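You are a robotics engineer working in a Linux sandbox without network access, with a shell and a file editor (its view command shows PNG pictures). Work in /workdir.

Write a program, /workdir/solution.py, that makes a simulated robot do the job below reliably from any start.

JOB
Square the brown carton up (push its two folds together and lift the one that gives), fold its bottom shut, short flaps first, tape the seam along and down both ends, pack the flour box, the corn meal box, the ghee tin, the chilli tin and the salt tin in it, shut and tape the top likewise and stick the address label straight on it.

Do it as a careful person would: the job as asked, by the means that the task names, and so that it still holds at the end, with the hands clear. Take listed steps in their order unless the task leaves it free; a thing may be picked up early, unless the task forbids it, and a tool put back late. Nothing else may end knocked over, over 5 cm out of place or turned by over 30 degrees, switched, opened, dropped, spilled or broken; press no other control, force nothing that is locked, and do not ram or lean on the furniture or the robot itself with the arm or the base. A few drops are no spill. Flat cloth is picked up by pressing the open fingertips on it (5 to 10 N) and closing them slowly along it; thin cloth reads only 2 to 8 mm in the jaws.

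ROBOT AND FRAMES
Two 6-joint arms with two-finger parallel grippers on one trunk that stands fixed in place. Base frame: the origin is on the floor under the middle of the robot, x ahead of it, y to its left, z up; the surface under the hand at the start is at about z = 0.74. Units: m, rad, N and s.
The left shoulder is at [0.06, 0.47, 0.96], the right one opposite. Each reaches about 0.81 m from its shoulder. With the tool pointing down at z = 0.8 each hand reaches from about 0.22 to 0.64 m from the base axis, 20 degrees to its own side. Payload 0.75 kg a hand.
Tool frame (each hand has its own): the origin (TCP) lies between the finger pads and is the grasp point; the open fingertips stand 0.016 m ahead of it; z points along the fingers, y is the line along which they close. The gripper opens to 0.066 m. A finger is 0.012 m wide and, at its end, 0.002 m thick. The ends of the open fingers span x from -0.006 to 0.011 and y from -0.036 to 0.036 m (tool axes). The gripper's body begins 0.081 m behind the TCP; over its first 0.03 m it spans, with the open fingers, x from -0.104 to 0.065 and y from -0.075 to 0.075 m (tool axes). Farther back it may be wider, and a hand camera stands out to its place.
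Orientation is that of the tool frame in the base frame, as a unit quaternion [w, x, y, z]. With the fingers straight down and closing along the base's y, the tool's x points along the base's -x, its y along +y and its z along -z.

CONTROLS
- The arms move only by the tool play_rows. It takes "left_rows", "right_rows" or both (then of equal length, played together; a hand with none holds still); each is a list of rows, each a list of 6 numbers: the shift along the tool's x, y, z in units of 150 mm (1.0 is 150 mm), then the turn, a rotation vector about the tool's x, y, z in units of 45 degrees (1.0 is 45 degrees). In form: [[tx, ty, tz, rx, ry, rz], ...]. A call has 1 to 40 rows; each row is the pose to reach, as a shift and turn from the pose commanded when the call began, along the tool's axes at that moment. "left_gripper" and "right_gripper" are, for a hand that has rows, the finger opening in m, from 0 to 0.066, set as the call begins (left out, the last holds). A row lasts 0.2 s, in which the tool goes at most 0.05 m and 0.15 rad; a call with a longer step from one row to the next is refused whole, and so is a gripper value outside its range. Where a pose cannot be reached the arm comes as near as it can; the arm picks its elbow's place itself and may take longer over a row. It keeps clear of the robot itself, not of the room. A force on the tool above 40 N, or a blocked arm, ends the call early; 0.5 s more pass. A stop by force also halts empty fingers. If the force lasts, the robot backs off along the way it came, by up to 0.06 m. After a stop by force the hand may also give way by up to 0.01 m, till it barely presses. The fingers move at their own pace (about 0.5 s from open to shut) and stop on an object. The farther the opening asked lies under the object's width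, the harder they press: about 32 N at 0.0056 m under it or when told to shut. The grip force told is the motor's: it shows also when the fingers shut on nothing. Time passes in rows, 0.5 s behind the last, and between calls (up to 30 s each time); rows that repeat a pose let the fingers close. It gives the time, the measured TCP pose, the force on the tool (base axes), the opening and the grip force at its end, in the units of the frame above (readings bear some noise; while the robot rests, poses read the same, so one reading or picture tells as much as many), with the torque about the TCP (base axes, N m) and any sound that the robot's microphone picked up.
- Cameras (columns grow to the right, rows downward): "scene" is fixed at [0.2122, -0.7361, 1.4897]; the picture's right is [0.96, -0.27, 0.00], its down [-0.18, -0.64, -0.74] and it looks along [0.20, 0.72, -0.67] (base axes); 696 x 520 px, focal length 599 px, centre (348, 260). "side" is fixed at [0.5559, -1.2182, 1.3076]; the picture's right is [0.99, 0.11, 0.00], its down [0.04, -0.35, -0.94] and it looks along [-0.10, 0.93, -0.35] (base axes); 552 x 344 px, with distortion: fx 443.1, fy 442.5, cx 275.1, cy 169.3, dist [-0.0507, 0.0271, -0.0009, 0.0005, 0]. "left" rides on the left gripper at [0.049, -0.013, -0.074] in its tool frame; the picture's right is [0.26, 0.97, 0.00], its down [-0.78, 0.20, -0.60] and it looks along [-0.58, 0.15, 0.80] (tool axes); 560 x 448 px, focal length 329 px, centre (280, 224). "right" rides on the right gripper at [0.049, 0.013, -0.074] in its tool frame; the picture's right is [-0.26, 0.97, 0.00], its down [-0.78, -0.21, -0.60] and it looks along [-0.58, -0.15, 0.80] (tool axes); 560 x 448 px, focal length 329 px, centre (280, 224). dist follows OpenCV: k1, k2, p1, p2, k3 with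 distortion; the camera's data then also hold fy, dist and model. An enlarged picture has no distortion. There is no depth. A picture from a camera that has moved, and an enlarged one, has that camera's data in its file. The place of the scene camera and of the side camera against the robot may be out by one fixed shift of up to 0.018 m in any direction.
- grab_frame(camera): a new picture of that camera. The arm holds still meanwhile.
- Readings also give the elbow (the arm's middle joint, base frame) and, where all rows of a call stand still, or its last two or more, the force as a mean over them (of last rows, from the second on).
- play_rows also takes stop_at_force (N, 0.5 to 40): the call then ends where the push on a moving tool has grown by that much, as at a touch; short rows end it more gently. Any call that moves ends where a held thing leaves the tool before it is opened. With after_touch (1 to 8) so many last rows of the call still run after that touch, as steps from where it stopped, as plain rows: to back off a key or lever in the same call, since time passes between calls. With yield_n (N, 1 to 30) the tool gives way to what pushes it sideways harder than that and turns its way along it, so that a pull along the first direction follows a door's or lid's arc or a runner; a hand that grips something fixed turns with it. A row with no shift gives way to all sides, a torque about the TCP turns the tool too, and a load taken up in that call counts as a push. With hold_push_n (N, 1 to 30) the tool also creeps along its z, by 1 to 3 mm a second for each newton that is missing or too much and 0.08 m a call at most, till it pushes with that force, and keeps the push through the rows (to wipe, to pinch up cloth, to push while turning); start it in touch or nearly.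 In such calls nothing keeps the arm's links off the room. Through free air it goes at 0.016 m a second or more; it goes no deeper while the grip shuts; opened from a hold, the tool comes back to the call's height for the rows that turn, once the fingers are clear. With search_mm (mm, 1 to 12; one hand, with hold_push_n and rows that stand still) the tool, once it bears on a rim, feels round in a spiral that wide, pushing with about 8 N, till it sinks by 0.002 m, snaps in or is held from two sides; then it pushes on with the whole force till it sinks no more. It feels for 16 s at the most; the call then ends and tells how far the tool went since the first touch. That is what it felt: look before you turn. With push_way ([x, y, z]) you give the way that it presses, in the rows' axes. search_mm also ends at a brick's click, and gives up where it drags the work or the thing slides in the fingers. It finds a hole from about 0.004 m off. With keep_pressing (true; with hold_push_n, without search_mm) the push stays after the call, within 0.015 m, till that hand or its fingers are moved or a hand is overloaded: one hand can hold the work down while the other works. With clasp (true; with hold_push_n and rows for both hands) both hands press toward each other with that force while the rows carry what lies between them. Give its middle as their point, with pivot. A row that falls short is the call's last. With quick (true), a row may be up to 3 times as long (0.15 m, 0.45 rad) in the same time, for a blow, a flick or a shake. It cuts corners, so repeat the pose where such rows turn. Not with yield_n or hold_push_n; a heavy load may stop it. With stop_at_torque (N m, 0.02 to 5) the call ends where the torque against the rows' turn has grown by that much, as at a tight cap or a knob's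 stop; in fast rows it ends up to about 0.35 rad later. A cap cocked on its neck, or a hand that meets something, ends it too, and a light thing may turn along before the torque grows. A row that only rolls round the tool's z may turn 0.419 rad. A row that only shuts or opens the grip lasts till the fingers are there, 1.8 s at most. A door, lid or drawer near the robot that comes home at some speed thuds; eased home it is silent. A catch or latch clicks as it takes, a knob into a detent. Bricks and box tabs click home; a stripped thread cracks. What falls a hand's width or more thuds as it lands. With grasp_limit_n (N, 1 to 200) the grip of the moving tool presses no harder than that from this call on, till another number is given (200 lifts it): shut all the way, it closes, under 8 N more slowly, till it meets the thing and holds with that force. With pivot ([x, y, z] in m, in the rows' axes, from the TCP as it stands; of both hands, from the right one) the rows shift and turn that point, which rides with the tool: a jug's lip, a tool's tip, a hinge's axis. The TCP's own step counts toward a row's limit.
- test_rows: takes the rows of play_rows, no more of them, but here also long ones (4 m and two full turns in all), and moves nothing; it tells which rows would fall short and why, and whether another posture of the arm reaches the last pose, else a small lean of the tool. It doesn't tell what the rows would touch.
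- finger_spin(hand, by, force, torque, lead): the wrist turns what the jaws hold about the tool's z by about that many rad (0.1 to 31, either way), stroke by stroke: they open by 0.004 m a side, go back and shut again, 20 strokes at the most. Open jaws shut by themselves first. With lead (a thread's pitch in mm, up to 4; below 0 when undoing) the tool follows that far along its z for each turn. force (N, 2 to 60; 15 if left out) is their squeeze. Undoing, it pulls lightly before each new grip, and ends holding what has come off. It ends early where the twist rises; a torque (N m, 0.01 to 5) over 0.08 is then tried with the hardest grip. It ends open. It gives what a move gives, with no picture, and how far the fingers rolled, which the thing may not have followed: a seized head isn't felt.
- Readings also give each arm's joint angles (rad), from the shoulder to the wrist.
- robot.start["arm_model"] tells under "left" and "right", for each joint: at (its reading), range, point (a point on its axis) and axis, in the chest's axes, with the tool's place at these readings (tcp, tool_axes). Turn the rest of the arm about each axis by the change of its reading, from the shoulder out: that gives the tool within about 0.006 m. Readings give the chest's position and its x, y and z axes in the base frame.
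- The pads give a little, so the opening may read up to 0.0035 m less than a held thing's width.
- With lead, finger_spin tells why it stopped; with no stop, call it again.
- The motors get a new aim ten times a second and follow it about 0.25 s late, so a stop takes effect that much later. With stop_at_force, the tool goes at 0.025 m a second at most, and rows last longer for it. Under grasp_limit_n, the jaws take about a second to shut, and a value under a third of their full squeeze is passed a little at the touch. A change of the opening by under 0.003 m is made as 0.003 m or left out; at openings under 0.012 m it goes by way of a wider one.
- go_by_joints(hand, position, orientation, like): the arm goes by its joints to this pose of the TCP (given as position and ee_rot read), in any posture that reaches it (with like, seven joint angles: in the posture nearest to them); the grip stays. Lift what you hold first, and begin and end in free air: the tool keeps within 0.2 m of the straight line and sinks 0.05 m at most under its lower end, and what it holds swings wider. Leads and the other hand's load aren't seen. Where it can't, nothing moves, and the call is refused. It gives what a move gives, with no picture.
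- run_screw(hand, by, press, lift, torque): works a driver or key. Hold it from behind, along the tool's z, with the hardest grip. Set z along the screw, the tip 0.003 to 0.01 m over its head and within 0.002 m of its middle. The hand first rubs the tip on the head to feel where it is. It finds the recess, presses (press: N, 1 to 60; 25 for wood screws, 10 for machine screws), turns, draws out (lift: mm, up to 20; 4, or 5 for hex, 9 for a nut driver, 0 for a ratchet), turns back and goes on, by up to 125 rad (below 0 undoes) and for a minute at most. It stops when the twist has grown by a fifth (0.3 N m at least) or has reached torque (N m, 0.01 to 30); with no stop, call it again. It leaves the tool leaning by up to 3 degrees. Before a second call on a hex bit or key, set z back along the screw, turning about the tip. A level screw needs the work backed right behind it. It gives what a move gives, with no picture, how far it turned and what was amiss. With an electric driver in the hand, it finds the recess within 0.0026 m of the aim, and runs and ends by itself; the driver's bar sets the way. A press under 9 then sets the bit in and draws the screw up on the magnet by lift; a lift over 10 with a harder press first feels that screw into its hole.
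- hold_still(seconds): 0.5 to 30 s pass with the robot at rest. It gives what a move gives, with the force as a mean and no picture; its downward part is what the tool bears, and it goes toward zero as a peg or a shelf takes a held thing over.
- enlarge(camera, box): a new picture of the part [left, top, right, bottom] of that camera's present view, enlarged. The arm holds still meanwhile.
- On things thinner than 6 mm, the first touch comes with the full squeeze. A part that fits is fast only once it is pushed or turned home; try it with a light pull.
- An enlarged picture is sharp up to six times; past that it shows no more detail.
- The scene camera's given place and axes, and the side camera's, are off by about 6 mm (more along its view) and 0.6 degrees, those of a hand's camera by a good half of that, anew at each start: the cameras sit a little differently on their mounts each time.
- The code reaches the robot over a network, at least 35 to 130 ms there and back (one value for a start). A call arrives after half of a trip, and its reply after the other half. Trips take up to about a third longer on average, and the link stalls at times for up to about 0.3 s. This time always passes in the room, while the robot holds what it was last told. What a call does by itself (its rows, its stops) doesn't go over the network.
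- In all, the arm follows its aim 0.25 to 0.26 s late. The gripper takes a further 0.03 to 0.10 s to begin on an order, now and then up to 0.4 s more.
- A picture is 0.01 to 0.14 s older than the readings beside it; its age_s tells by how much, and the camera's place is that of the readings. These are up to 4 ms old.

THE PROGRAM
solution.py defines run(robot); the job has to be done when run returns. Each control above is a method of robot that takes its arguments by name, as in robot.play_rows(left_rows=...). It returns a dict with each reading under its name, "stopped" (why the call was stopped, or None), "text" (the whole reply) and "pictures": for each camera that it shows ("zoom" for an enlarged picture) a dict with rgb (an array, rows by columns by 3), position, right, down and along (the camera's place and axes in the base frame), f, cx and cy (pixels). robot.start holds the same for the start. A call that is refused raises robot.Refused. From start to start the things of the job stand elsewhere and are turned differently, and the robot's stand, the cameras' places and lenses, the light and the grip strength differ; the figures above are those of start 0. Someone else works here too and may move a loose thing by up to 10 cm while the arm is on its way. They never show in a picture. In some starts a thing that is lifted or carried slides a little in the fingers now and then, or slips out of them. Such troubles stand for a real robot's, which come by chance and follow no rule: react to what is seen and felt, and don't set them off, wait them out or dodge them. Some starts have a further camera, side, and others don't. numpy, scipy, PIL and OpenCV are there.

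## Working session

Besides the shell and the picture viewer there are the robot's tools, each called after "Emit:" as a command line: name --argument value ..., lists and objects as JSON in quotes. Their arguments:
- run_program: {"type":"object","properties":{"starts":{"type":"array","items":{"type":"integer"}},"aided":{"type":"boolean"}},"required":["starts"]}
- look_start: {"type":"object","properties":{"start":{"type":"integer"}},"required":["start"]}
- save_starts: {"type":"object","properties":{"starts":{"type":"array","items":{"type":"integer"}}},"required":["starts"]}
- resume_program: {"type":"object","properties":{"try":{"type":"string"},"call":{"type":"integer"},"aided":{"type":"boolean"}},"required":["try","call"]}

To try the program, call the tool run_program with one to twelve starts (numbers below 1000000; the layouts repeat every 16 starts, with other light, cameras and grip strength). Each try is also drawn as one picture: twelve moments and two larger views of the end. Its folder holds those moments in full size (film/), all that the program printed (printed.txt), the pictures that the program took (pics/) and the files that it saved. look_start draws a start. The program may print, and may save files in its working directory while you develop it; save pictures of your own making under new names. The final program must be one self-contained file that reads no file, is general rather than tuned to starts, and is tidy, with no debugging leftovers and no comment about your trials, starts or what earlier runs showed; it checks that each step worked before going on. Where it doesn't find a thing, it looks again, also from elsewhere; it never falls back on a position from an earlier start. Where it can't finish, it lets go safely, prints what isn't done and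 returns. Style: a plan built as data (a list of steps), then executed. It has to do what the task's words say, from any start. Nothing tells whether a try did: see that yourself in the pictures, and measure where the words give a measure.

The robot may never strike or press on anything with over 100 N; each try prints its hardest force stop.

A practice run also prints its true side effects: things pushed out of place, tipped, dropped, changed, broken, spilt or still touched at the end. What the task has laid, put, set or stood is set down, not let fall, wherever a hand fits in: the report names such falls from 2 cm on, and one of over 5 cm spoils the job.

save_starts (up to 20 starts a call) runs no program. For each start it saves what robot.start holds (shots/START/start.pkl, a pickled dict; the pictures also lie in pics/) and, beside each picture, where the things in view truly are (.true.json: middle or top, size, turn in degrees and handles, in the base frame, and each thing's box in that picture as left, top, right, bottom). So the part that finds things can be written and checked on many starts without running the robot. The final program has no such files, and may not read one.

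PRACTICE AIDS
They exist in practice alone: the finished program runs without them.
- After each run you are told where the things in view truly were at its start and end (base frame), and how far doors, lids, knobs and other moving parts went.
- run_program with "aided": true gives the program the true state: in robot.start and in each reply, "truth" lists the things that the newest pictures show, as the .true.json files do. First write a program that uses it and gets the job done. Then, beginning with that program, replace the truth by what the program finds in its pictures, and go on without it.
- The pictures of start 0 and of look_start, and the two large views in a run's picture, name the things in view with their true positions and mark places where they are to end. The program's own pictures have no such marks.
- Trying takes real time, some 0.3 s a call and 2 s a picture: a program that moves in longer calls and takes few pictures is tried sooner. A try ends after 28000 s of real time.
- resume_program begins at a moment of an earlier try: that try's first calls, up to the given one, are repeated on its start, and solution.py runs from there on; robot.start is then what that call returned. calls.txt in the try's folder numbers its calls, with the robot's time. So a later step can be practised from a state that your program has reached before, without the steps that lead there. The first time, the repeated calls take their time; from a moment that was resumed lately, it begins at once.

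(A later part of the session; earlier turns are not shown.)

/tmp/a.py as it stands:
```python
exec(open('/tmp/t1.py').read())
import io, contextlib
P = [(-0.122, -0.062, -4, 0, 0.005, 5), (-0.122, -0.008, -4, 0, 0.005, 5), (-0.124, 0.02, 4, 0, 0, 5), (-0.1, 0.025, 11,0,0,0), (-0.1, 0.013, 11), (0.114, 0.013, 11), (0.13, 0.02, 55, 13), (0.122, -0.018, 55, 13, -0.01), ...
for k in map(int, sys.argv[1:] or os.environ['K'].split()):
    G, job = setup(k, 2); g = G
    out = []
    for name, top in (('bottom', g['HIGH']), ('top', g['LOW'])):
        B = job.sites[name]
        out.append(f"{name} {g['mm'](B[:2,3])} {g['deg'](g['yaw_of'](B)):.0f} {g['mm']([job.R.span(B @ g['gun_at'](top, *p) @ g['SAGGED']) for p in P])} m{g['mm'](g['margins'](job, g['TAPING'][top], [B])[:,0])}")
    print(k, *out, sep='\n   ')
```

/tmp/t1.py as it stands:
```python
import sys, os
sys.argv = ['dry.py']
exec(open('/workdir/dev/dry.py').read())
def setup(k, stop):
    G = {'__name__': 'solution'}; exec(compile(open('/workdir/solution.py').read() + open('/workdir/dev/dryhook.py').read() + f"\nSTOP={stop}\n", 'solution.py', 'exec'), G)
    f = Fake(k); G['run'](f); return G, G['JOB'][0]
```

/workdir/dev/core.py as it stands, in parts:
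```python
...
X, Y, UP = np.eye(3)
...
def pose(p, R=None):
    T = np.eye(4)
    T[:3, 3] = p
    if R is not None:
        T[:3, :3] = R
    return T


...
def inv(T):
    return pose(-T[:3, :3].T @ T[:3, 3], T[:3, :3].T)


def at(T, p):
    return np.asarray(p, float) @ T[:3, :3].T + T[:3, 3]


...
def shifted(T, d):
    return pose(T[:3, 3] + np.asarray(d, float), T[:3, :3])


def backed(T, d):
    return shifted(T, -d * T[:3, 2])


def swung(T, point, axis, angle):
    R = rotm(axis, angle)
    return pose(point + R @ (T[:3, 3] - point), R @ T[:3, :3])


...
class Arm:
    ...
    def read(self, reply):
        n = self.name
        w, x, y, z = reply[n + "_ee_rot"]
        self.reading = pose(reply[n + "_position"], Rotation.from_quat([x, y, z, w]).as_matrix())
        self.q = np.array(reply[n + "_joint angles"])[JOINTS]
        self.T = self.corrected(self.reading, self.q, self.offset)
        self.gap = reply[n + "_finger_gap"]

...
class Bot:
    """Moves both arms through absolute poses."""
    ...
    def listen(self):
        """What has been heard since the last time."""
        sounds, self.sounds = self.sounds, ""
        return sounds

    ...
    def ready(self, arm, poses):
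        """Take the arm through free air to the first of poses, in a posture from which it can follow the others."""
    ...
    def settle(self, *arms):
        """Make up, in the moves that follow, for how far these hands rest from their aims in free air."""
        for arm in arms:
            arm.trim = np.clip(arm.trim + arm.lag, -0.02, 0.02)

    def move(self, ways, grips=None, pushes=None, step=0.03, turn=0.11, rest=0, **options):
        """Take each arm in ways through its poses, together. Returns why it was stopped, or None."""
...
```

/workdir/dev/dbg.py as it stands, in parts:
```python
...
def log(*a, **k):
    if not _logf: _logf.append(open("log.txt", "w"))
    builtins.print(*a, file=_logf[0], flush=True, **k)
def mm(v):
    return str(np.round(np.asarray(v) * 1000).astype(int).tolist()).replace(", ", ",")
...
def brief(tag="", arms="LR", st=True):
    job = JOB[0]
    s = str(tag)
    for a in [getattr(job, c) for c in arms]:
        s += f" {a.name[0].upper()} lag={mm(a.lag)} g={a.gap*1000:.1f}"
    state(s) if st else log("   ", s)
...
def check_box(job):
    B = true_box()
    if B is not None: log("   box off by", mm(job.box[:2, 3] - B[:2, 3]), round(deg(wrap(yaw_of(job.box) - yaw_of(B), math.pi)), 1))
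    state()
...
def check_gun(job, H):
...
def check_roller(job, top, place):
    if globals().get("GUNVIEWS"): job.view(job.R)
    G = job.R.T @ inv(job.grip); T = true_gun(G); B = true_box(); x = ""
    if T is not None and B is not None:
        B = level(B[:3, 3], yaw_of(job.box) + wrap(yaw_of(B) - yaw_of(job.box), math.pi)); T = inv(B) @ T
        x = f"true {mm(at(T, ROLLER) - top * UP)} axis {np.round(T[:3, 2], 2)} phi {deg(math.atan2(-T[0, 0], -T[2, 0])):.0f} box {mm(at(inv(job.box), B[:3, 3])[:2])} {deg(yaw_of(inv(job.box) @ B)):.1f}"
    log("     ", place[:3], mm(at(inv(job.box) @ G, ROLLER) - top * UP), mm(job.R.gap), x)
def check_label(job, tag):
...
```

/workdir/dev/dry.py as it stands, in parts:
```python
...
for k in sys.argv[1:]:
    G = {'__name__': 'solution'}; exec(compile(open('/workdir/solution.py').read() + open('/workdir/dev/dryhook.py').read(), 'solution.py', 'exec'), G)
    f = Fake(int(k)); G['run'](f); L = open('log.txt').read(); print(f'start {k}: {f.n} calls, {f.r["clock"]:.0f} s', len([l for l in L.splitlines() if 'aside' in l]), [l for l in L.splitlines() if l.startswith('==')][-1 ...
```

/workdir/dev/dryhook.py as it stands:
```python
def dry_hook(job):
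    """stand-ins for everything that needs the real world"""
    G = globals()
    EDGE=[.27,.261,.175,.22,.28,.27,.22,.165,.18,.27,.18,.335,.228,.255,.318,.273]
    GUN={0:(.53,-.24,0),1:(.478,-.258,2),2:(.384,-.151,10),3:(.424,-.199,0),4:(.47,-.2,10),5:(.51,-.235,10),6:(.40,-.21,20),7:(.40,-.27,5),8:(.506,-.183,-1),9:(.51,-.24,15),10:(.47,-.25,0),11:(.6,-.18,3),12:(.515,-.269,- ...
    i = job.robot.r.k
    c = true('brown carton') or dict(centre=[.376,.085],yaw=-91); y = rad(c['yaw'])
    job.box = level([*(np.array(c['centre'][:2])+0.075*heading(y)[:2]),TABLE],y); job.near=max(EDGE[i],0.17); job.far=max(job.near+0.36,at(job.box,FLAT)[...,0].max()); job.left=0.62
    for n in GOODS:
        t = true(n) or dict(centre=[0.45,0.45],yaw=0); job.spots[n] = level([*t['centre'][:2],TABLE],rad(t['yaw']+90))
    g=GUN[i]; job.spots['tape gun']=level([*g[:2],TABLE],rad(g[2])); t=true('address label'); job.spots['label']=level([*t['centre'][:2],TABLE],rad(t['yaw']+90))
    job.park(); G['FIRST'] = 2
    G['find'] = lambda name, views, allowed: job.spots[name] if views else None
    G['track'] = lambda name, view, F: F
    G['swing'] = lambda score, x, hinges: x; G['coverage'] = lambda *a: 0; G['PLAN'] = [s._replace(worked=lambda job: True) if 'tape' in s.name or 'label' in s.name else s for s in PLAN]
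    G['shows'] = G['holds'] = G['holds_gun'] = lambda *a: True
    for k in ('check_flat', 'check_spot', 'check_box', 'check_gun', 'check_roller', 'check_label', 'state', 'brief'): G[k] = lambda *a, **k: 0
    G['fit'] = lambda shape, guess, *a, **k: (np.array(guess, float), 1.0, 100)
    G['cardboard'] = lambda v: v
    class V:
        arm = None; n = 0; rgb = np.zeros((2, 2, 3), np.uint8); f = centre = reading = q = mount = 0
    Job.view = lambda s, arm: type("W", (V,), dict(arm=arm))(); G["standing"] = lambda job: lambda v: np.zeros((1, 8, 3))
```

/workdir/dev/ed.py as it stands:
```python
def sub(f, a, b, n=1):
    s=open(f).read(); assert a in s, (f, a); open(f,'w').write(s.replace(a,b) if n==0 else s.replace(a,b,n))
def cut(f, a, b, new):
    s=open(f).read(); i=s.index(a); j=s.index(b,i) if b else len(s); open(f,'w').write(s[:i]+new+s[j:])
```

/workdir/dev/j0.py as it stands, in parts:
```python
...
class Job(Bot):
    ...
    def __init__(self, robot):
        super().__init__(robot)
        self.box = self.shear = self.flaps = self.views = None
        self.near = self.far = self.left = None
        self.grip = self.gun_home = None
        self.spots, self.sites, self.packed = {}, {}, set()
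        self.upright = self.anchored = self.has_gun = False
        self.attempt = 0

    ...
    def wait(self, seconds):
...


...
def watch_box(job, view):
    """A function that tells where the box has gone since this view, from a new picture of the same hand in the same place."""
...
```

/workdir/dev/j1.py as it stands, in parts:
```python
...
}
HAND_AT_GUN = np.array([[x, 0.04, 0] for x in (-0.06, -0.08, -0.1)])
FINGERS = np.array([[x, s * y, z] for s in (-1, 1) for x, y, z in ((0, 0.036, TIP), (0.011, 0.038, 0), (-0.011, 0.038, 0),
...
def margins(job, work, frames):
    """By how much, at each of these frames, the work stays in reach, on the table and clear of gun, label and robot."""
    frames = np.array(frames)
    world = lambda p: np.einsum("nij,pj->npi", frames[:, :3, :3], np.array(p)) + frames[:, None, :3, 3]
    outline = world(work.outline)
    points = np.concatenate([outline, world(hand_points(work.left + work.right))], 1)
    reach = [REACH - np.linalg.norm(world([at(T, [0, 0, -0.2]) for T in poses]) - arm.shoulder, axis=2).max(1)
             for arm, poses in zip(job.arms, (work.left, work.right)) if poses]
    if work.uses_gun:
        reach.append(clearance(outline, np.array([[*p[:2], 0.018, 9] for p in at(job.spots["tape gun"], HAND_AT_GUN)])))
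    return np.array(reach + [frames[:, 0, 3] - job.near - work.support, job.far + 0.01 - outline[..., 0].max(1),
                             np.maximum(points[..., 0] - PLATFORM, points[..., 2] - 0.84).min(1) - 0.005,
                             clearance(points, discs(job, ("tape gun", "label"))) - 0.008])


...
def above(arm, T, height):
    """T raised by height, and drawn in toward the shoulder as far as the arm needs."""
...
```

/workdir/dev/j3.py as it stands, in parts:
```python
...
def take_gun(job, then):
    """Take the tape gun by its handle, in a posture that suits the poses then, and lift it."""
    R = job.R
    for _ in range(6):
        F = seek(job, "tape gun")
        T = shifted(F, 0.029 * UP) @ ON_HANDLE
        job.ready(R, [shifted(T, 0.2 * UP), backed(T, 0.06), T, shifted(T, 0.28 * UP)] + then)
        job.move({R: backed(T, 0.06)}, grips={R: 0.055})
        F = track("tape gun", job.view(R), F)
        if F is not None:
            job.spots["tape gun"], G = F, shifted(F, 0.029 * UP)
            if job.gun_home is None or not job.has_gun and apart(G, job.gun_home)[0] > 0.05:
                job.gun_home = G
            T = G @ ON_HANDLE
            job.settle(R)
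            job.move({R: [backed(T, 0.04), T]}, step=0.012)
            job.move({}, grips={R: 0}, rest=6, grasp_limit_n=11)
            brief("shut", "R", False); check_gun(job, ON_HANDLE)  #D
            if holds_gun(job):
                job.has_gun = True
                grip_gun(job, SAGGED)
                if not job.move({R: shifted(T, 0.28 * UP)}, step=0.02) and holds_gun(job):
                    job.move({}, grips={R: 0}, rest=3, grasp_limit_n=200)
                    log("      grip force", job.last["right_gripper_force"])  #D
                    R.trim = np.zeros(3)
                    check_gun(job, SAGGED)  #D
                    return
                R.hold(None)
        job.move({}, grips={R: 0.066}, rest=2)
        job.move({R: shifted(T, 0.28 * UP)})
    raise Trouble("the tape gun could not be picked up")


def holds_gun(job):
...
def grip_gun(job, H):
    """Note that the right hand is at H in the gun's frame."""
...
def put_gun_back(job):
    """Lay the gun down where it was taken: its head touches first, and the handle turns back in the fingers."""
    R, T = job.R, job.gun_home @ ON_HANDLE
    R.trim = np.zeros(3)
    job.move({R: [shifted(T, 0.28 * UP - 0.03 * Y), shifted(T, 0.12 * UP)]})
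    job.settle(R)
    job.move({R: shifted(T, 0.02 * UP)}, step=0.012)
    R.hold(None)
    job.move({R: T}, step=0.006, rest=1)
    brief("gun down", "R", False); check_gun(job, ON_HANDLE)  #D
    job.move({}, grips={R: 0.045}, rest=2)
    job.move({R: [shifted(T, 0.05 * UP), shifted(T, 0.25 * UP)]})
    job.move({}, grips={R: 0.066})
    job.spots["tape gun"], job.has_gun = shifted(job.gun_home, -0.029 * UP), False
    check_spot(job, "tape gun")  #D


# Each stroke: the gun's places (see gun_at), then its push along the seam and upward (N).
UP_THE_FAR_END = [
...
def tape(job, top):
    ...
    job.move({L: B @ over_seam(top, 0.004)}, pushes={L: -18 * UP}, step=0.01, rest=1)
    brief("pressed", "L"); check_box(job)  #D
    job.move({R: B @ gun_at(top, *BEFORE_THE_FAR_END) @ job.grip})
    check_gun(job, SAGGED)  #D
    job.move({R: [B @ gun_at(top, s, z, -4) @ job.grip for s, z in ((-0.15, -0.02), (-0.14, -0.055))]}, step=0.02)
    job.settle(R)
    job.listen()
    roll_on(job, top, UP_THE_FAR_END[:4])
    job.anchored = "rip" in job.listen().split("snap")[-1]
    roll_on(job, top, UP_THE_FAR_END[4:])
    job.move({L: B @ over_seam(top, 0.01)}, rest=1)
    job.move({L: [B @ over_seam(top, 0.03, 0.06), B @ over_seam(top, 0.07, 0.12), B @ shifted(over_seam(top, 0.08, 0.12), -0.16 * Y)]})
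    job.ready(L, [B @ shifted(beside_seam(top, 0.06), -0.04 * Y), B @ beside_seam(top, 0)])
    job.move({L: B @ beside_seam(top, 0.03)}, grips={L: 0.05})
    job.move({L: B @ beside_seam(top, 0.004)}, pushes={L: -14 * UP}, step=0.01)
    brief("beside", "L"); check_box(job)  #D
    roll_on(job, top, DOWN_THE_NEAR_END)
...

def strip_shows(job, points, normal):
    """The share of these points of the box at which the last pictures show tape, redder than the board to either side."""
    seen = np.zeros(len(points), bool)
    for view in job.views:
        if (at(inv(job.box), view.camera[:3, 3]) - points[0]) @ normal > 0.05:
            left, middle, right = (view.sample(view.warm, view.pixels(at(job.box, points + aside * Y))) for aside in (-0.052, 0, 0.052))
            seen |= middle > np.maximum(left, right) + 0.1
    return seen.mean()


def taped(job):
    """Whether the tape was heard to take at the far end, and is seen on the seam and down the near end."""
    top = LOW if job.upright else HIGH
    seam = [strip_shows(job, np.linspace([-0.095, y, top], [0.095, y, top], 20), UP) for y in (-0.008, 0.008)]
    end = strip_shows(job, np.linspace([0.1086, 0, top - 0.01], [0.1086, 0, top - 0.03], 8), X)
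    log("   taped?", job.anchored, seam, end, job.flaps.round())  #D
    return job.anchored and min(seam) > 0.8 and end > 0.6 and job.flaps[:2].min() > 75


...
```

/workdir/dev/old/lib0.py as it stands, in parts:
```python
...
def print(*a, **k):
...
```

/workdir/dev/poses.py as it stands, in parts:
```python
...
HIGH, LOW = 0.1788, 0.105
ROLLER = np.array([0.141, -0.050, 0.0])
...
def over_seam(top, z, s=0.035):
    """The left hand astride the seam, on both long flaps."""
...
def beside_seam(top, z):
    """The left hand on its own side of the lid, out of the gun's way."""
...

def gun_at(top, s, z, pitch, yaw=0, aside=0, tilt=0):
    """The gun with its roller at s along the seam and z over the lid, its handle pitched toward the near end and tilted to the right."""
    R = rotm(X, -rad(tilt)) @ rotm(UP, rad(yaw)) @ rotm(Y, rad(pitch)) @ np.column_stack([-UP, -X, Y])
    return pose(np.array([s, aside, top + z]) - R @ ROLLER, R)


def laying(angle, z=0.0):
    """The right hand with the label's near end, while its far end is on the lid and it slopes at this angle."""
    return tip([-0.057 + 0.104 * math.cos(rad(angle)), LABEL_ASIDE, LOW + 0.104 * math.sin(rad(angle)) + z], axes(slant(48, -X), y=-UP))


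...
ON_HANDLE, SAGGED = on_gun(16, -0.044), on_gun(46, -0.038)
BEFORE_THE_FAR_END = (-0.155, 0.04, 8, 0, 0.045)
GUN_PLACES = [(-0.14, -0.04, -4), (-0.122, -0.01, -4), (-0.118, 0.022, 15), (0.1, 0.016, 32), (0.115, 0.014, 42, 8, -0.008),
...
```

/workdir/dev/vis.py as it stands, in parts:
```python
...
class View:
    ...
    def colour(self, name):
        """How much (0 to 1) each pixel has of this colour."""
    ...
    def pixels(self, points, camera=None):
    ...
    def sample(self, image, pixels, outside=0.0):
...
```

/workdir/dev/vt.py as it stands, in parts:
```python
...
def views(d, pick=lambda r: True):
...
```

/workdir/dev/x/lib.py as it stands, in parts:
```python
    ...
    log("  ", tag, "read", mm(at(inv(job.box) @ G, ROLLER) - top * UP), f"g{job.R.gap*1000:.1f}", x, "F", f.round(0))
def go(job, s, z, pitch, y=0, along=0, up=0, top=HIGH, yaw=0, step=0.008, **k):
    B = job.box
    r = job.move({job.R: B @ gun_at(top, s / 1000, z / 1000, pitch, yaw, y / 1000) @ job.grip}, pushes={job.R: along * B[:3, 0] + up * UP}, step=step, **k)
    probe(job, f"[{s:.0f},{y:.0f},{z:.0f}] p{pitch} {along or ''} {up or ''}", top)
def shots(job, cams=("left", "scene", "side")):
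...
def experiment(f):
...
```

```bash
cd /workdir/dev; python3 - <<'E'
exec(open('ed.py').read())
sub('x/lib.py', 'yaw=0, step=0.008, **k', 'yaw=0, step=0.008, tilt=0, **k')
sub('x/lib.py', 'pitch, yaw, y / 1000)', 'pitch, yaw, y / 1000, tilt)')
sub('x/lib.py', 'p{pitch} {along', 'p{pitch} t{tilt} {along')
E
cat > x/4.py <<'E'
def x1(job):
    t = 12
    go(job, -150, -20, -4, 8, step=0.02, tilt=t); go(job, -135, -62, -4, 8, step=0.02, tilt=t)
    go(job, -122, -62, -4, 8, 6, tilt=t)
    for z, p in zip(range(-54, -7, 9), (-3,-2,0,1,3,4)): go(job, -122, z, p, 8, 6, tilt=t)
    go(job, -124, -8, 4, 8, tilt=t); go(job, -124, 20, 8, 8, tilt=t); go(job, -100, 28, 11, 4, tilt=t)
    go(job, -100, 17, 11, 4, 0, -6, step=0.004, tilt=t)
    for s in range(-90, -59, 10): go(job, s, 17, 11, 4, 0, -6, tilt=t)
    L, B = job.L, job.box
    job.move({L: B @ over_seam(HIGH, 0.01)}, rest=1)
    job.move({L: [B @ over_seam(HIGH, 0.03, 0.06), B @ over_seam(HIGH, 0.07, 0.12), B @ shifted(over_seam(HIGH, 0.08, 0.12), -0.16 * Y)]})
    job.ready(L, [B @ shifted(beside_seam(HIGH, 0.06), -0.04 * Y), B @ beside_seam(HIGH, 0)])
    job.move({L: B @ beside_seam(HIGH, 0.03)}, grips={L: 0.05})
    job.move({L: B @ beside_seam(HIGH, 0.004)}, pushes={L: -14 * UP}, step=0.01)
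    for s, t in zip(range(-50, 115, 10), [8,8,8,8,10,10,10,12,12,12,14,14,14,16,16,16,18]): go(job, s, 13 + 0.4 * t, 11, 4, 0, -6, tilt=t)
    shots(job, ["scene"])
experiment(x1)
E
./b "$(cat x/lib.py x/4.py)" 'RESUME="102_start2"' 'Job.park = lambda *a: None'
```

```text
(no output)
```

Emit:
resume_program --try "102_start2" --call 183 --aided true

```text
start 2: the program ran to its end; ended at 459 s after 43 calls; force stops 0; side effects: kit carton back bottom is still touched; kit gun is still touched; picture: runs/105_start2/film.png
truly, at the start (base frame, m): brown carton middle [0.37, 0.205, 0.742], turned -90.0 degrees; flour box middle [0.495, 0.374, 0.761], turned 74.0 degrees; brown carton inside top [0.325, 0.205, 0.818], turned -90.0 degrees; corn meal box middle [0.442, 0.542, 0.761], turned -91.0 degrees; ghee tin middle [0.342, 0.431, 0.761], turned 68.0 degrees; chilli tin middle [0.23, 0.383, 0.758], turned -97.0 degrees; salt tin middle [0.267, 0.513, 0.758], turned -13.0 degrees; address label middle [0.475, -0.31, 0.815], turned -90.0 degrees; brown carton back bottom flap middle [0.281, 0.055, 0.751], turned to 0.0 degrees (shut 90.0, open 0.0); brown carton back wall middle [0.37, 0.055, 0.751], turned to 178.0 degrees (shut 90.0, open 0.0); brown carton right wall middle [0.37, 0.025, 0.744], turned to 2.0 degrees (shut 90.0, open 0.0); brown carton front bottom flap middle [0.281, 0.205, 0.742], turned to 0.0 degrees (shut 90.0, open 0.0); brown carton back top flap middle [0.459, 0.055, 0.751], turned to 0.0 degrees (shut 90.0, open 0.0); brown carton left bottom flap middle [0.285, 0.235, 0.748], turned to 0.0 degrees (shut 90.0, open 0.0); brown carton left wall middle [0.37, 0.235, 0.748], turned to 2.0 degrees (shut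 90.0, open 0.0); red tape gun middle [0.384, -0.151, 0.769], turned 10.0 degrees
truly, at the end (base frame, m): brown carton middle [0.308, -0.02, 0.866], turned -26.0 degrees; flour box middle [0.495, 0.374, 0.761], turned 74.0 degrees; brown carton inside top [0.342, 0.049, 0.911], turned -26.0 degrees; corn meal box middle [0.442, 0.542, 0.761], turned -91.0 degrees; ghee tin middle [0.342, 0.431, 0.761], turned 68.0 degrees; chilli tin middle [0.23, 0.383, 0.758], turned -97.0 degrees; salt tin middle [0.267, 0.513, 0.758], turned -13.0 degrees; address label middle [0.475, -0.31, 0.815], turned -90.0 degrees; brown carton back bottom flap middle [0.36, 0.084, 0.917], turned to 90.5 degrees (shut 90.0, open 0.0); brown carton back wall middle [0.376, 0.118, 0.866], turned to 90.3 degrees (shut 90.0, open 0.0); red tape gun middle [0.241, 0.047, 1.07], turned 33.0 degrees; brown carton right bottom flap middle [0.404, 0.019, 0.911], turned to 93.5 degrees (shut 90.0, open 0.0); brown carton left bottom flap middle [0.28, 0.079, 0.911], turned to 93.7 degrees (shut 90.0, open 0.0); brown carton front bottom flap middle [0.325, 0.014, 0.917], turned to 90.5 degrees (shut 90.0, open 0.0); brown carton right wall middle [0.438, 0.002, 0.866], turned to 89.7 degrees (shut 90.0, open 0.0); brown carton back top flap middle [0.376, 0.117, 0.778], turned to 1.1 degrees (shut 90.0, open 0.0)
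truly, parts that move: brown carton back bottom flap turns from 90 (shut) to 0 (open) degrees: 0 at the start, 0 to 90.6 on the way, 90.5 at the end; brown carton back wall turns from 90 (shut) to 0 (open) degrees: 178 at the start, 90.3 to 178 on the way, 90.3 at the end; brown carton right wall turns from 90 (shut) to 0 (open) degrees: 2 at the start, 2 to 89.7 on the way, 89.7 at the end; brown carton front bottom flap turns from 90 (shut) to 0 (open) degrees: 0 at the start, 0 to 90.6 on the way, 90.5 at the end; brown carton back top flap turns from 90 (shut) to 0 (open) degrees: 0 at the start, 0 to 1.1 on the way, 1.1 at the end; brown carton left bottom flap turns from 90 (shut) to 0 (open) degrees: 0 at the start, 0 to 93.7 on the way, 93.7 at the end; brown carton left wall turns from 90 (shut) to 0 (open) degrees: 2 at the start, 2 to 2 on the way, 2 at the end; brown carton right bottom flap turns from 90 (shut) to 0 (open) degrees: 92.2 at the start, 92.2 to 93.7 on the way, 93.5 at the end
```

```bash
cd /workdir/dev; ./lg 105 112 | cut -c1-112
```

```text
/workdir/runs/105_start2
resumed at step 8 412.8 412.8
== 8 x (call 183, 413 s, view 0)
   [-150,8,-20] p-4 t12   read [-151,9,-18] g21.9 true [-152,1,-14] tz -0.24 phi -4 F [ 1. -1. -1.]
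   [-135,8,-62] p-4 t12   read [-133,9,-66] g21.9 true [-135,1,-62] tz -0.24 phi -4 F [-1. -0. -1.]
   [-122,8,-62] p-4 t12 6  read [-102,6,-66] g23.3 true [-122,-4,-68] tz -0.24 phi -1 F [-14. -16.  -5.]
   [-122,8,-54] p-3 t12 6  read [-99,4,-57] g23.4 true [-124,-4,-60] tz -0.23 phi 2 F [ -8.  -5. -11.]
      heard rip 419.3
   [-122,8,-45] p-2 t12 6  read [-99,5,-48] g23.4 true [-121,-5,-50] tz -0.24 phi 2 F [ -7.  -6. -12.]
   [-122,8,-36] p0 t12 6  read [-99,2,-37] g23.4 true [-122,-6,-39] tz -0.24 phi 4 F [-8. -6. -9.]
   [-122,8,-27] p1 t12 6  read [-99,5,-32] g23.4 true [-122,-3,-34] tz -0.23 phi 5 F [ -7.  -5. -12.]
   [-122,8,-18] p3 t12 6  read [-99,4,-22] g23.4 true [-123,-5,-22] tz -0.24 phi 7 F [ -8.  -6. -10.]
      heard rip 423.4
   [-122,8,-9] p4 t12 6  read [-99,6,-14] g23.4 true [-122,-1,-14] tz -0.23 phi 8 F [ -7.  -6. -12.]
   [-124,8,-8] p4 t12   read [-126,9,-9] g21.9 true [-130,-1,-7] tz -0.24 phi 5 F [ 1.  0. -8.]
   [-124,8,20] p8 t12   read [-122,7,14] g21.9 true [-127,-1,15] tz -0.23 phi 10 F [ -1.  -6. -10.]
   [-100,4,28] p11 t12   read [-98,3,22] g21.9 true [-102,-5,23] tz -0.23 phi 12 F [ -5. -18.  -0.]
      heard rip 429.0
   [-100,4,17] p11 t12  -6 read [-99,2,14] g21.9 true [-102,-6,15] tz -0.24 phi 12 F [-2. -7.  9.]
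   [-90,4,17] p11 t12  -6 read [-95,5,14] g21.8 true [-96,-2,15] tz -0.23 phi 12 F [ -4. -14.   5.]
      heard rip 431.0
   [-80,4,17] p11 t12  -6 read [-86,6,14] g21.8 true [-88,-2,16] tz -0.23 phi 13 F [ -4. -13.   3.]
   [-70,4,17] p11 t12  -6 read [-74,6,14] g21.8 true [-76,-1,15] tz -0.23 phi 12 F [ -2. -14.   5.]
      heard rip 432.9
   [-60,4,17] p11 t12  -6 read [-65,7,14] g21.8 true [-67,0,15] tz -0.23 phi 12 F [ -2. -13.   5.]
   [-50,4,16] p11 t8  -6 read [-53,7,14] g21.8 true [-57,-3,14] tz -0.17 phi 12 F [-1. 11. -3.]
      heard rip 444.3
   [-40,4,16] p11 t8  -6 read [-44,6,14] g21.8 true [-46,-2,14] tz -0.16 phi 12 F [-2. -1.  2.]
   [-30,4,16] p11 t8  -6 read [-36,5,14] g21.8 true [-39,-2,14] tz -0.16 phi 13 F [ -2. -11.   6.]
      heard rip 446.2
   [-20,4,16] p11 t8  -6 read [-25,5,14] g21.8 true [-29,-3,14] tz -0.16 phi 13 F [ -1. -13.   6.]
      heard rip 447.2
   [-10,4,17] p11 t10  -6 read [-11,6,14] g21.8 true [-15,-4,15] tz -0.21 phi 12 F [ -1. -13.   5.]
   [0,4,17] p11 t10  -6 read [-3,7,14] g21.8 true [-6,-4,15] tz -0.21 phi 12 F [ -2. -10.   4.]
      heard rip 449.3
   [10,4,17] p11 t10  -6 read [5,8,14] g21.8 true [2,-1,15] tz -0.19 phi 12 F [-2.  5. -3.]
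   [20,4,18] p11 t12  -6 read [17,7,14] g21.8 true [14,-2,15] tz -0.23 phi 12 F [  0. -13.   6.]
      heard rip 451.2
   [30,4,18] p11 t12  -6 read [29,6,14] g21.8 true [26,-5,15] tz -0.24 phi 12 F [-1.  1. -1.]
   [40,4,18] p11 t12  -6 read [36,7,14] g21.8 true [33,-2,15] tz -0.23 phi 12 F [-3. 11. -2.]
      heard rip 453.4
   [50,4,19] p11 t14  -6 read [49,7,15] g21.8 true [46,-2,16] tz -0.26 phi 12 F [  2. -13.   5.]
      heard rip 454.3
   [60,4,19] p11 t14  -6 read [58,8,15] g21.8 true [55,-1,15] tz -0.26 phi 12 F [-4. 12. -3.]
   [70,4,19] p11 t14  -6 read [69,7,15] g21.8 true [64,-3,16] tz -0.26 phi 13 F [-3.  9. -5.]
      heard rip 456.3
   [80,4,19] p11 t16  -6 read [77,7,15] g21.8 true [75,-3,16] tz -0.29 phi 12 F [  3. -13.   4.]
   [90,4,19] p11 t16  -6 read [89,7,15] g21.8 true [85,-2,16] tz -0.29 phi 13 F [-4. 11. -4.]
      heard rip 458.2
   [100,4,19] p11 t16  -6 read [98,6,15] g21.8 true [95,-3,16] tz -0.29 phi 12 F [-5. 10. -3.]
   [110,4,20] p11 t18  -6 read [115,10,9] g21.8 true [112,0,11] tz -0.31 phi 12 F [  3. -10.  -0.]
== 9 park (call 226, 459 s, view 2)
```

```bash
cd /workdir/dev; ls ../runs/105_start2/pics | tail -3; python3 - <<'E'
import cv2, glob
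f = sorted(glob.glob('/workdir/runs/105_start2/pics/*zoom*.png'))[-1]; im = cv2.imread(f); print(im.shape); cv2.imwrite('/tmp/m.png', im)
E
```

```text
266_scene.png
267_zoom.json
267_zoom.png
(520, 696, 3)
```

View /tmp/m.png

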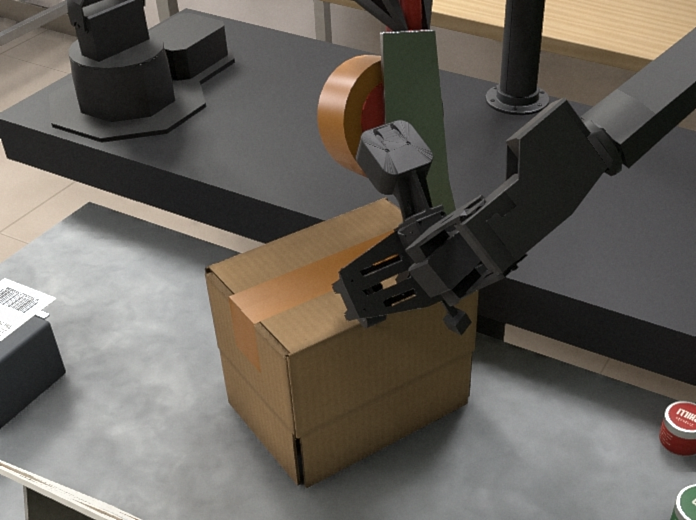

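```bash
cd /workdir/dev; python3 - <<'E'
exec(open('ed.py').read())
sub('poses.py', 'aside=0, tilt=0):', 'aside=0, tilt=11):')
cut('poses.py', 'BEFORE_THE_FAR_END = ', 'SLOTS = ', '''BEFORE_THE_FAR_END = (-0.15, 0.05, 8, 0, 0.035)
GUN_PLACES = [BEFORE_THE_FAR_END, on_far_end(-0.07, 0.015), on_far_end(-0.01), (-0.124, 0.022, 8), on_seam(-0.1, 0.012), on_seam(0.112, 0.01),
              on_near_end(0.02, 0.008), on_near_end(-0.054, 0.018)]
''')
sub('poses.py', 'def laying(', '''def on_far_end(z, off=0.0):
    return -0.122 - off, z, np.interp(z, [-0.06, -0.01], [-4, 4]), 0, 0.004


def on_seam(s, off=0.0):
    return s, 0.016 + off, 11, 0, -0.002


def on_near_end(z, off=0.0):
    return 0.124 + off, z, 55, 12, -0.006, 6


def laying(''')
cut('j3.py', '# Each stroke:', 'def strip_shows(', '''def run_gun(job, top, places, along=0, up=0, step=0.007):
    """Lead the gun through places (see gun_at), pushing along the seam and upward. Returns whether tape came off the roll, whole."""
    B, R = job.box, job.R
    stopped = job.move({R: [B @ gun_at(top, *place) @ job.grip for place in places]}, pushes={R: along * B[:3, 0] + up * UP}, step=step)
    check_roller(job, top, places[-1])  #D
    sounds = job.listen()
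    job.unbroken &= not stopped and "snap" not in sounds and holds_gun(job)
    return job.unbroken and "rip" in sounds


def line_up(job, top):
    """Learn how the gun hangs in the fingers, from where the left camera sees its roller against the seam. Returns whether it does."""
    B, view = job.box @ pose(top * UP), job.view(job.L)
    roller = at(inv(B) @ job.R.T @ inv(job.grip), ROLLER)
    ys = np.arange(-0.08, 0.0801, 0.001)
    across = lambda image, *ends: view.sample(image, view.pixels(at(B, np.linspace(*ends, 20)[:, None] + ys[:, None] * Y))).mean(0)
    lid = across(view.light, -0.065 * X, -0.035 * X)
    seam = ys[np.argmax((np.minimum(np.roll(lid, 4), np.roll(lid, -4)) - lid) * (np.abs(ys) < 0.02))]
    band = across((2 * view.colour("orange") - 1) * (1 - view.hidden), *(roller * [1, 0, 1] + [0.01, 0, z] for z in (-0.004, 0.016)))
    match = np.convolve(band, np.r_[-np.ones(6), np.ones(49), -np.ones(6)] / 61, "same")
    miss = ys[np.argmax(match)] - seam - roller[1]
    log("      line up: seam", mm(seam), "roller", mm(ys[np.argmax(match)] - seam), "miss", mm(miss), round(match.max(), 2), "view", view.n)  #D
    if match.max() > 0.2:
        grip_gun(job, swung(job.grip, job.grip[:3, 3], Y, miss / 0.18))
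    return match.max() > 0.2


def up_the_far_end(job, top):
    """Feel for the height at which the tape takes, and roll it from there up to the edge."""
    run_gun(job, top, [BEFORE_THE_FAR_END], step=0.03)
    for _ in range(2):
        run_gun(job, top, [on_far_end(0.022, 0.015)], step=0.015)
        if not line_up(job, top):
            return False
    run_gun(job, top, [on_far_end(-0.066, 0.015)], step=0.02)
    job.settle(job.R)
    for z in np.arange(-0.066, -0.03, 0.005):
        if run_gun(job, top, [on_far_end(z)], 6):
            run_gun(job, top, [on_far_end(z + 0.042)], 6)
            run_gun(job, top, [on_far_end(z + 0.042, 0.002)])
            return True
    return False


def onto_the_lid(job, top):
    run_gun(job, top, [(-0.124, 0.022, 8), on_seam(-0.1, 0.012)])
    line_up(job, top)
    run_gun(job, top, [on_seam(-0.1, 0.008)])
    return run_gun(job, top, [on_seam(-0.1)], 0, -6, 0.004) | run_gun(job, top, [on_seam(-0.06)], 0, -6, 0.005)


def along_the_seam(job, top):
    """Move the left hand off the seam, which the tape now holds, and roll on to the near edge."""
    L, B = job.L, job.box
    job.move({L: B @ over_seam(top, 0.01)}, rest=1)
    job.move({L: [B @ over_seam(top, 0.03, 0.06), B @ over_seam(top, 0.07, 0.12), B @ shifted(over_seam(top, 0.08, 0.12), -0.16 * Y)]})
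    job.ready(L, [B @ shifted(beside_seam(top, 0.06), -0.04 * Y), B @ beside_seam(top, 0)])
    job.move({L: B @ beside_seam(top, 0.03)}, grips={L: 0.05})
    job.move({L: B @ beside_seam(top, 0.004)}, pushes={L: -16 * UP}, step=0.01)
    brief("beside", "L"); check_box(job)  #D
    return all(run_gun(job, top, [on_seam(s)], 0, -6, 0.005) for s in (-0.003, 0.054, 0.112))


def down_the_near_end(job, top):
    run_gun(job, top, [on_seam(0.118, 0.008)])
    run_gun(job, top, [on_near_end(0.02, 0.008), on_near_end(-0.017, 0.012)], step=0.012)
    job.settle(job.R)
    return run_gun(job, top, [on_near_end(-0.017)], -6) | run_gun(job, top, [on_near_end(-0.054)], -6, 0, 0.004)


def hold_flaps(job, top):
    """Press both long flaps down, with the left hand's fingers astride the seam."""
    L, B = job.L, job.box
    job.ready(L, [B @ over_seam(top, 0.1), B @ over_seam(top, 0)])
    job.move({L: B @ over_seam(top, 0.07)}, grips={L: 0.066})
    job.settle(L)
    job.move({L: B @ over_seam(top, 0.013)}, pushes={L: -8 * UP}, step=0.01)
    job.move({}, grips={L: 0.035}, pushes={L: -8 * UP}, rest=1)
    job.move({L: B @ over_seam(top, 0.004)}, pushes={L: -20 * UP}, step=0.01, rest=1)
    brief("pressed", "L"); check_box(job)  #D


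def tape(job, top):
    """Hold the long flaps down, run the gun up the far end, along the seam and down the near end, and pull it off there."""
    L, R = job.L, job.R
    box = watch_box(job, job.views[0])
    take_gun(job, [job.box @ gun_at(top, *place) @ SAGGED for place in GUN_PLACES])
    right = box()[:3, 1]
    hold_flaps(job, top)
    job.listen()
    job.unbroken = True
    job.unbroken = all(stroke(job, top) for stroke in (up_the_far_end, onto_the_lid, along_the_seam, down_the_near_end)) and job.unbroken
    off = shifted(R.aim, -0.003 * R.push)
    job.move({R: off}, step=0.008)
    job.move({R: [shifted(off, 0.13 * right + 0.02 * UP), shifted(off, 0.2 * right + 0.15 * UP)]}, step=0.02)
    brief("away", "R"); check_gun(job, SAGGED)  #D
    job.move({L: shifted(L.aim, 0.006 * UP)})
    job.move({L: [shifted(L.aim, 0.04 * UP), shifted(L.aim, 0.09 * UP - 0.1 * right)]}, grips={L: 0.066})
    put_gun_back(job)


''')
sub('j3.py', 'was heard to take at the far end, and', 'was heard to come off in one piece, and')
sub('j3.py', 'job.anchored', 'job.unbroken', 0)
sub('j0.py', 'self.anchored', 'self.unbroken')
sub('j3.py', '''            job.move({}, grips={R: 0}, rest=6, grasp_limit_n=11)
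''', '''            job.move({}, grips={R: 0}, rest=8, grasp_limit_n=11)
            if R.gap > 0.0235:
                job.wait(1.5)
''')
sub('j3.py', 'job.ready(R, [shifted(T, 0.2 * UP), backed(T, 0.06), T, shifted(T, 0.28 * UP)] + then)', 'job.ready(R, [above(R, T, 0.2), backed(T, 0.06), T, above(R, T, 0.28)] + then)')
sub('j3.py', 'if not job.move({R: shifted(T, 0.28 * UP)}, step=0.02)', 'if not job.move({R: [shifted(T, 0.12 * UP), above(R, T, 0.28)]}, step=0.02)')
sub('j3.py', '''        job.move({R: shifted(T, 0.28 * UP)})
    raise''', '''        job.move({R: above(R, T, 0.28)})
    raise''')
sub('j3.py', 'job.move({R: [shifted(T, 0.28 * UP - 0.03 * Y), shifted(T, 0.12 * UP)]})', 'job.move({R: [above(R, shifted(T, -0.03 * Y), 0.28), shifted(T, 0.12 * UP)]})')
sub('j3.py', 'shifted(T, 0.25 * UP)]})', 'above(R, T, 0.25)]})')
sub('dbg.py', '''log("     ", place[:3], mm(at(inv(job.box) @ G, ROLLER) - top * UP), mm(job.R.gap), x)''', '''log("     ", mm(place[:2]), mm(at(inv(job.box) @ G, ROLLER) - top * UP), mm(job.R.gap), x, "F", round(np.linalg.norm(job.last["right_contact_force"])))''')
sub('dryhook.py', "    G['cardboard']", "    G['line_up'] = lambda *a: True; Bot.listen = lambda s: 'rip'\n    G['cardboard']")
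E
./b; sed -i 's/^P = .*/P = None/; s/for p in P\]/for p in g["GUN_PLACES"]]/; s/g\["GUN_PLACES"\]/g['"'"'GUN_PLACES'"'"']/' /tmp/a.py; K="0 2 11 14" python3 /tmp/a.py; ./dr
```

```text
0
   bottom [405,20] 155 [542,535,530,540,530,500,504,488] m[23,43,85,80,54,59,40]
   top [385,40] 145 [466,462,464,477,475,502,573,571] m[69,12,95,60,91,44,93]
2
   bottom [330,50] 165 [540,534,527,536,524,485,480,463] m[106,45,73,100,22,13,18]
   top [360,70] 150 [481,481,480,492,489,508,572,570] m[124,13,91,130,12,44,20]
11
   bottom [420,40] 155 [561,557,551,561,550,520,521,506] m[15,24,51,30,104,74,40]
   top [420,70] 150 [522,529,522,531,524,522,564,561] m[70,21,78,30,112,44,81]
14
   bottom [413,30] 155 [552,546,541,551,540,510,512,497] m[18,33,18,40,94,67,37]
   top [403,60] 150 [504,509,504,513,507,509,556,553] m[81,29,43,30,112,44,39]
start 0: 493 calls, 1136 s 4 == 15 park (call 491, 1128 s, 
start 1: 459 calls, 1066 s 0 == 15 park (call 457, 1058 s, 
start 2: 472 calls, 1109 s 0 == 15 park (call 470, 1101 s, 
start 3: 472 calls, 1112 s 0 == 15 park (call 470, 1104 s, 
start 4: 478 calls, 1117 s 2 == 15 park (call 476, 1109 s, 
start 5: 480 calls, 1113 s 2 == 15 park (call 478, 1105 s, 
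start 6: 492 calls, 1153 s 4 == 15 park (call 490, 1145 s, 
start 7: 464 calls, 1098 s 0 == 15 park (call 462, 1090 s, 
start 8: 474 calls, 1126 s 0 == 15 park (call 472, 1118 s, 
start 9: 478 calls, 1119 s 2 == 15 park (call 476, 1111 s, 
start 10: 507 calls, 1180 s 4 == 15 park (call 505, 1172 s, 
start 11: 472 calls, 1116 s 0 == 15 park (call 470, 1109 s, 
start 12: 490 calls, 1145 s 4 == 15 park (call 488, 1137 s, 
start 13: 493 calls, 1156 s 4 == 15 park (call 491, 1148 s, 
start 14: 489 calls, 1164 s 2 == 15 park (call 487, 1156 s, 
start 15: 490 calls, 1144 s 2 == 15 park (call 488, 1136 s, 
```

```bash
cd /workdir/dev; python3 - <<'E'
exec(open('ed.py').read())
sub('j1.py', '''    if work.uses_gun:
''', '''    if work.uses_gun:
        reach[1] -= GUN_RESERVE
''')
sub('j1.py', 'HAND_AT_GUN = ', 'GUN_RESERVE = 0.033\nHAND_AT_GUN = ')
E
./b; K="0 1 2 5 11 14" python3 /tmp/a.py
```

```text
0
   bottom [405,10] 155 [538,531,525,535,524,493,495,478] m[19,14,75,80,54,59,40]
   top [385,40] 150 [481,484,479,489,483,487,539,536] m[88,13,100,60,82,44,107]
1
   bottom [396,20] 155 [536,528,524,534,524,498,505,489] m[31,16,113,80,54,50,40]
   top [386,40] 150 [482,485,480,489,484,487,539,536] m[87,13,122,70,72,44,117]
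2
   bottom [330,50] 165 [540,534,527,536,524,485,480,463] m[106,12,73,100,22,13,18]
   top [350,60] 155 [485,489,482,492,485,483,531,527] m[146,21,82,120,14,43,15]
5
   bottom [405,10] 155 [538,531,526,535,524,493,495,478] m[19,14,84,80,54,59,40]
   top [385,40] 150 [481,484,479,489,483,487,539,536] m[88,13,106,60,82,44,97]
11
   bottom [410,0] 155 [537,531,525,534,522,487,485,468] m[11,15,18,20,114,64,40]
   top [410,60] 155 [526,537,525,532,521,497,521,517] m[93,15,73,20,114,44,87]
14
   bottom [393,30] 155 [538,530,527,538,528,505,515,499] m[37,14,18,20,114,47,40]
   top [403,60] 155 [521,532,520,527,517,495,522,517] m[99,20,47,30,104,44,49]
```

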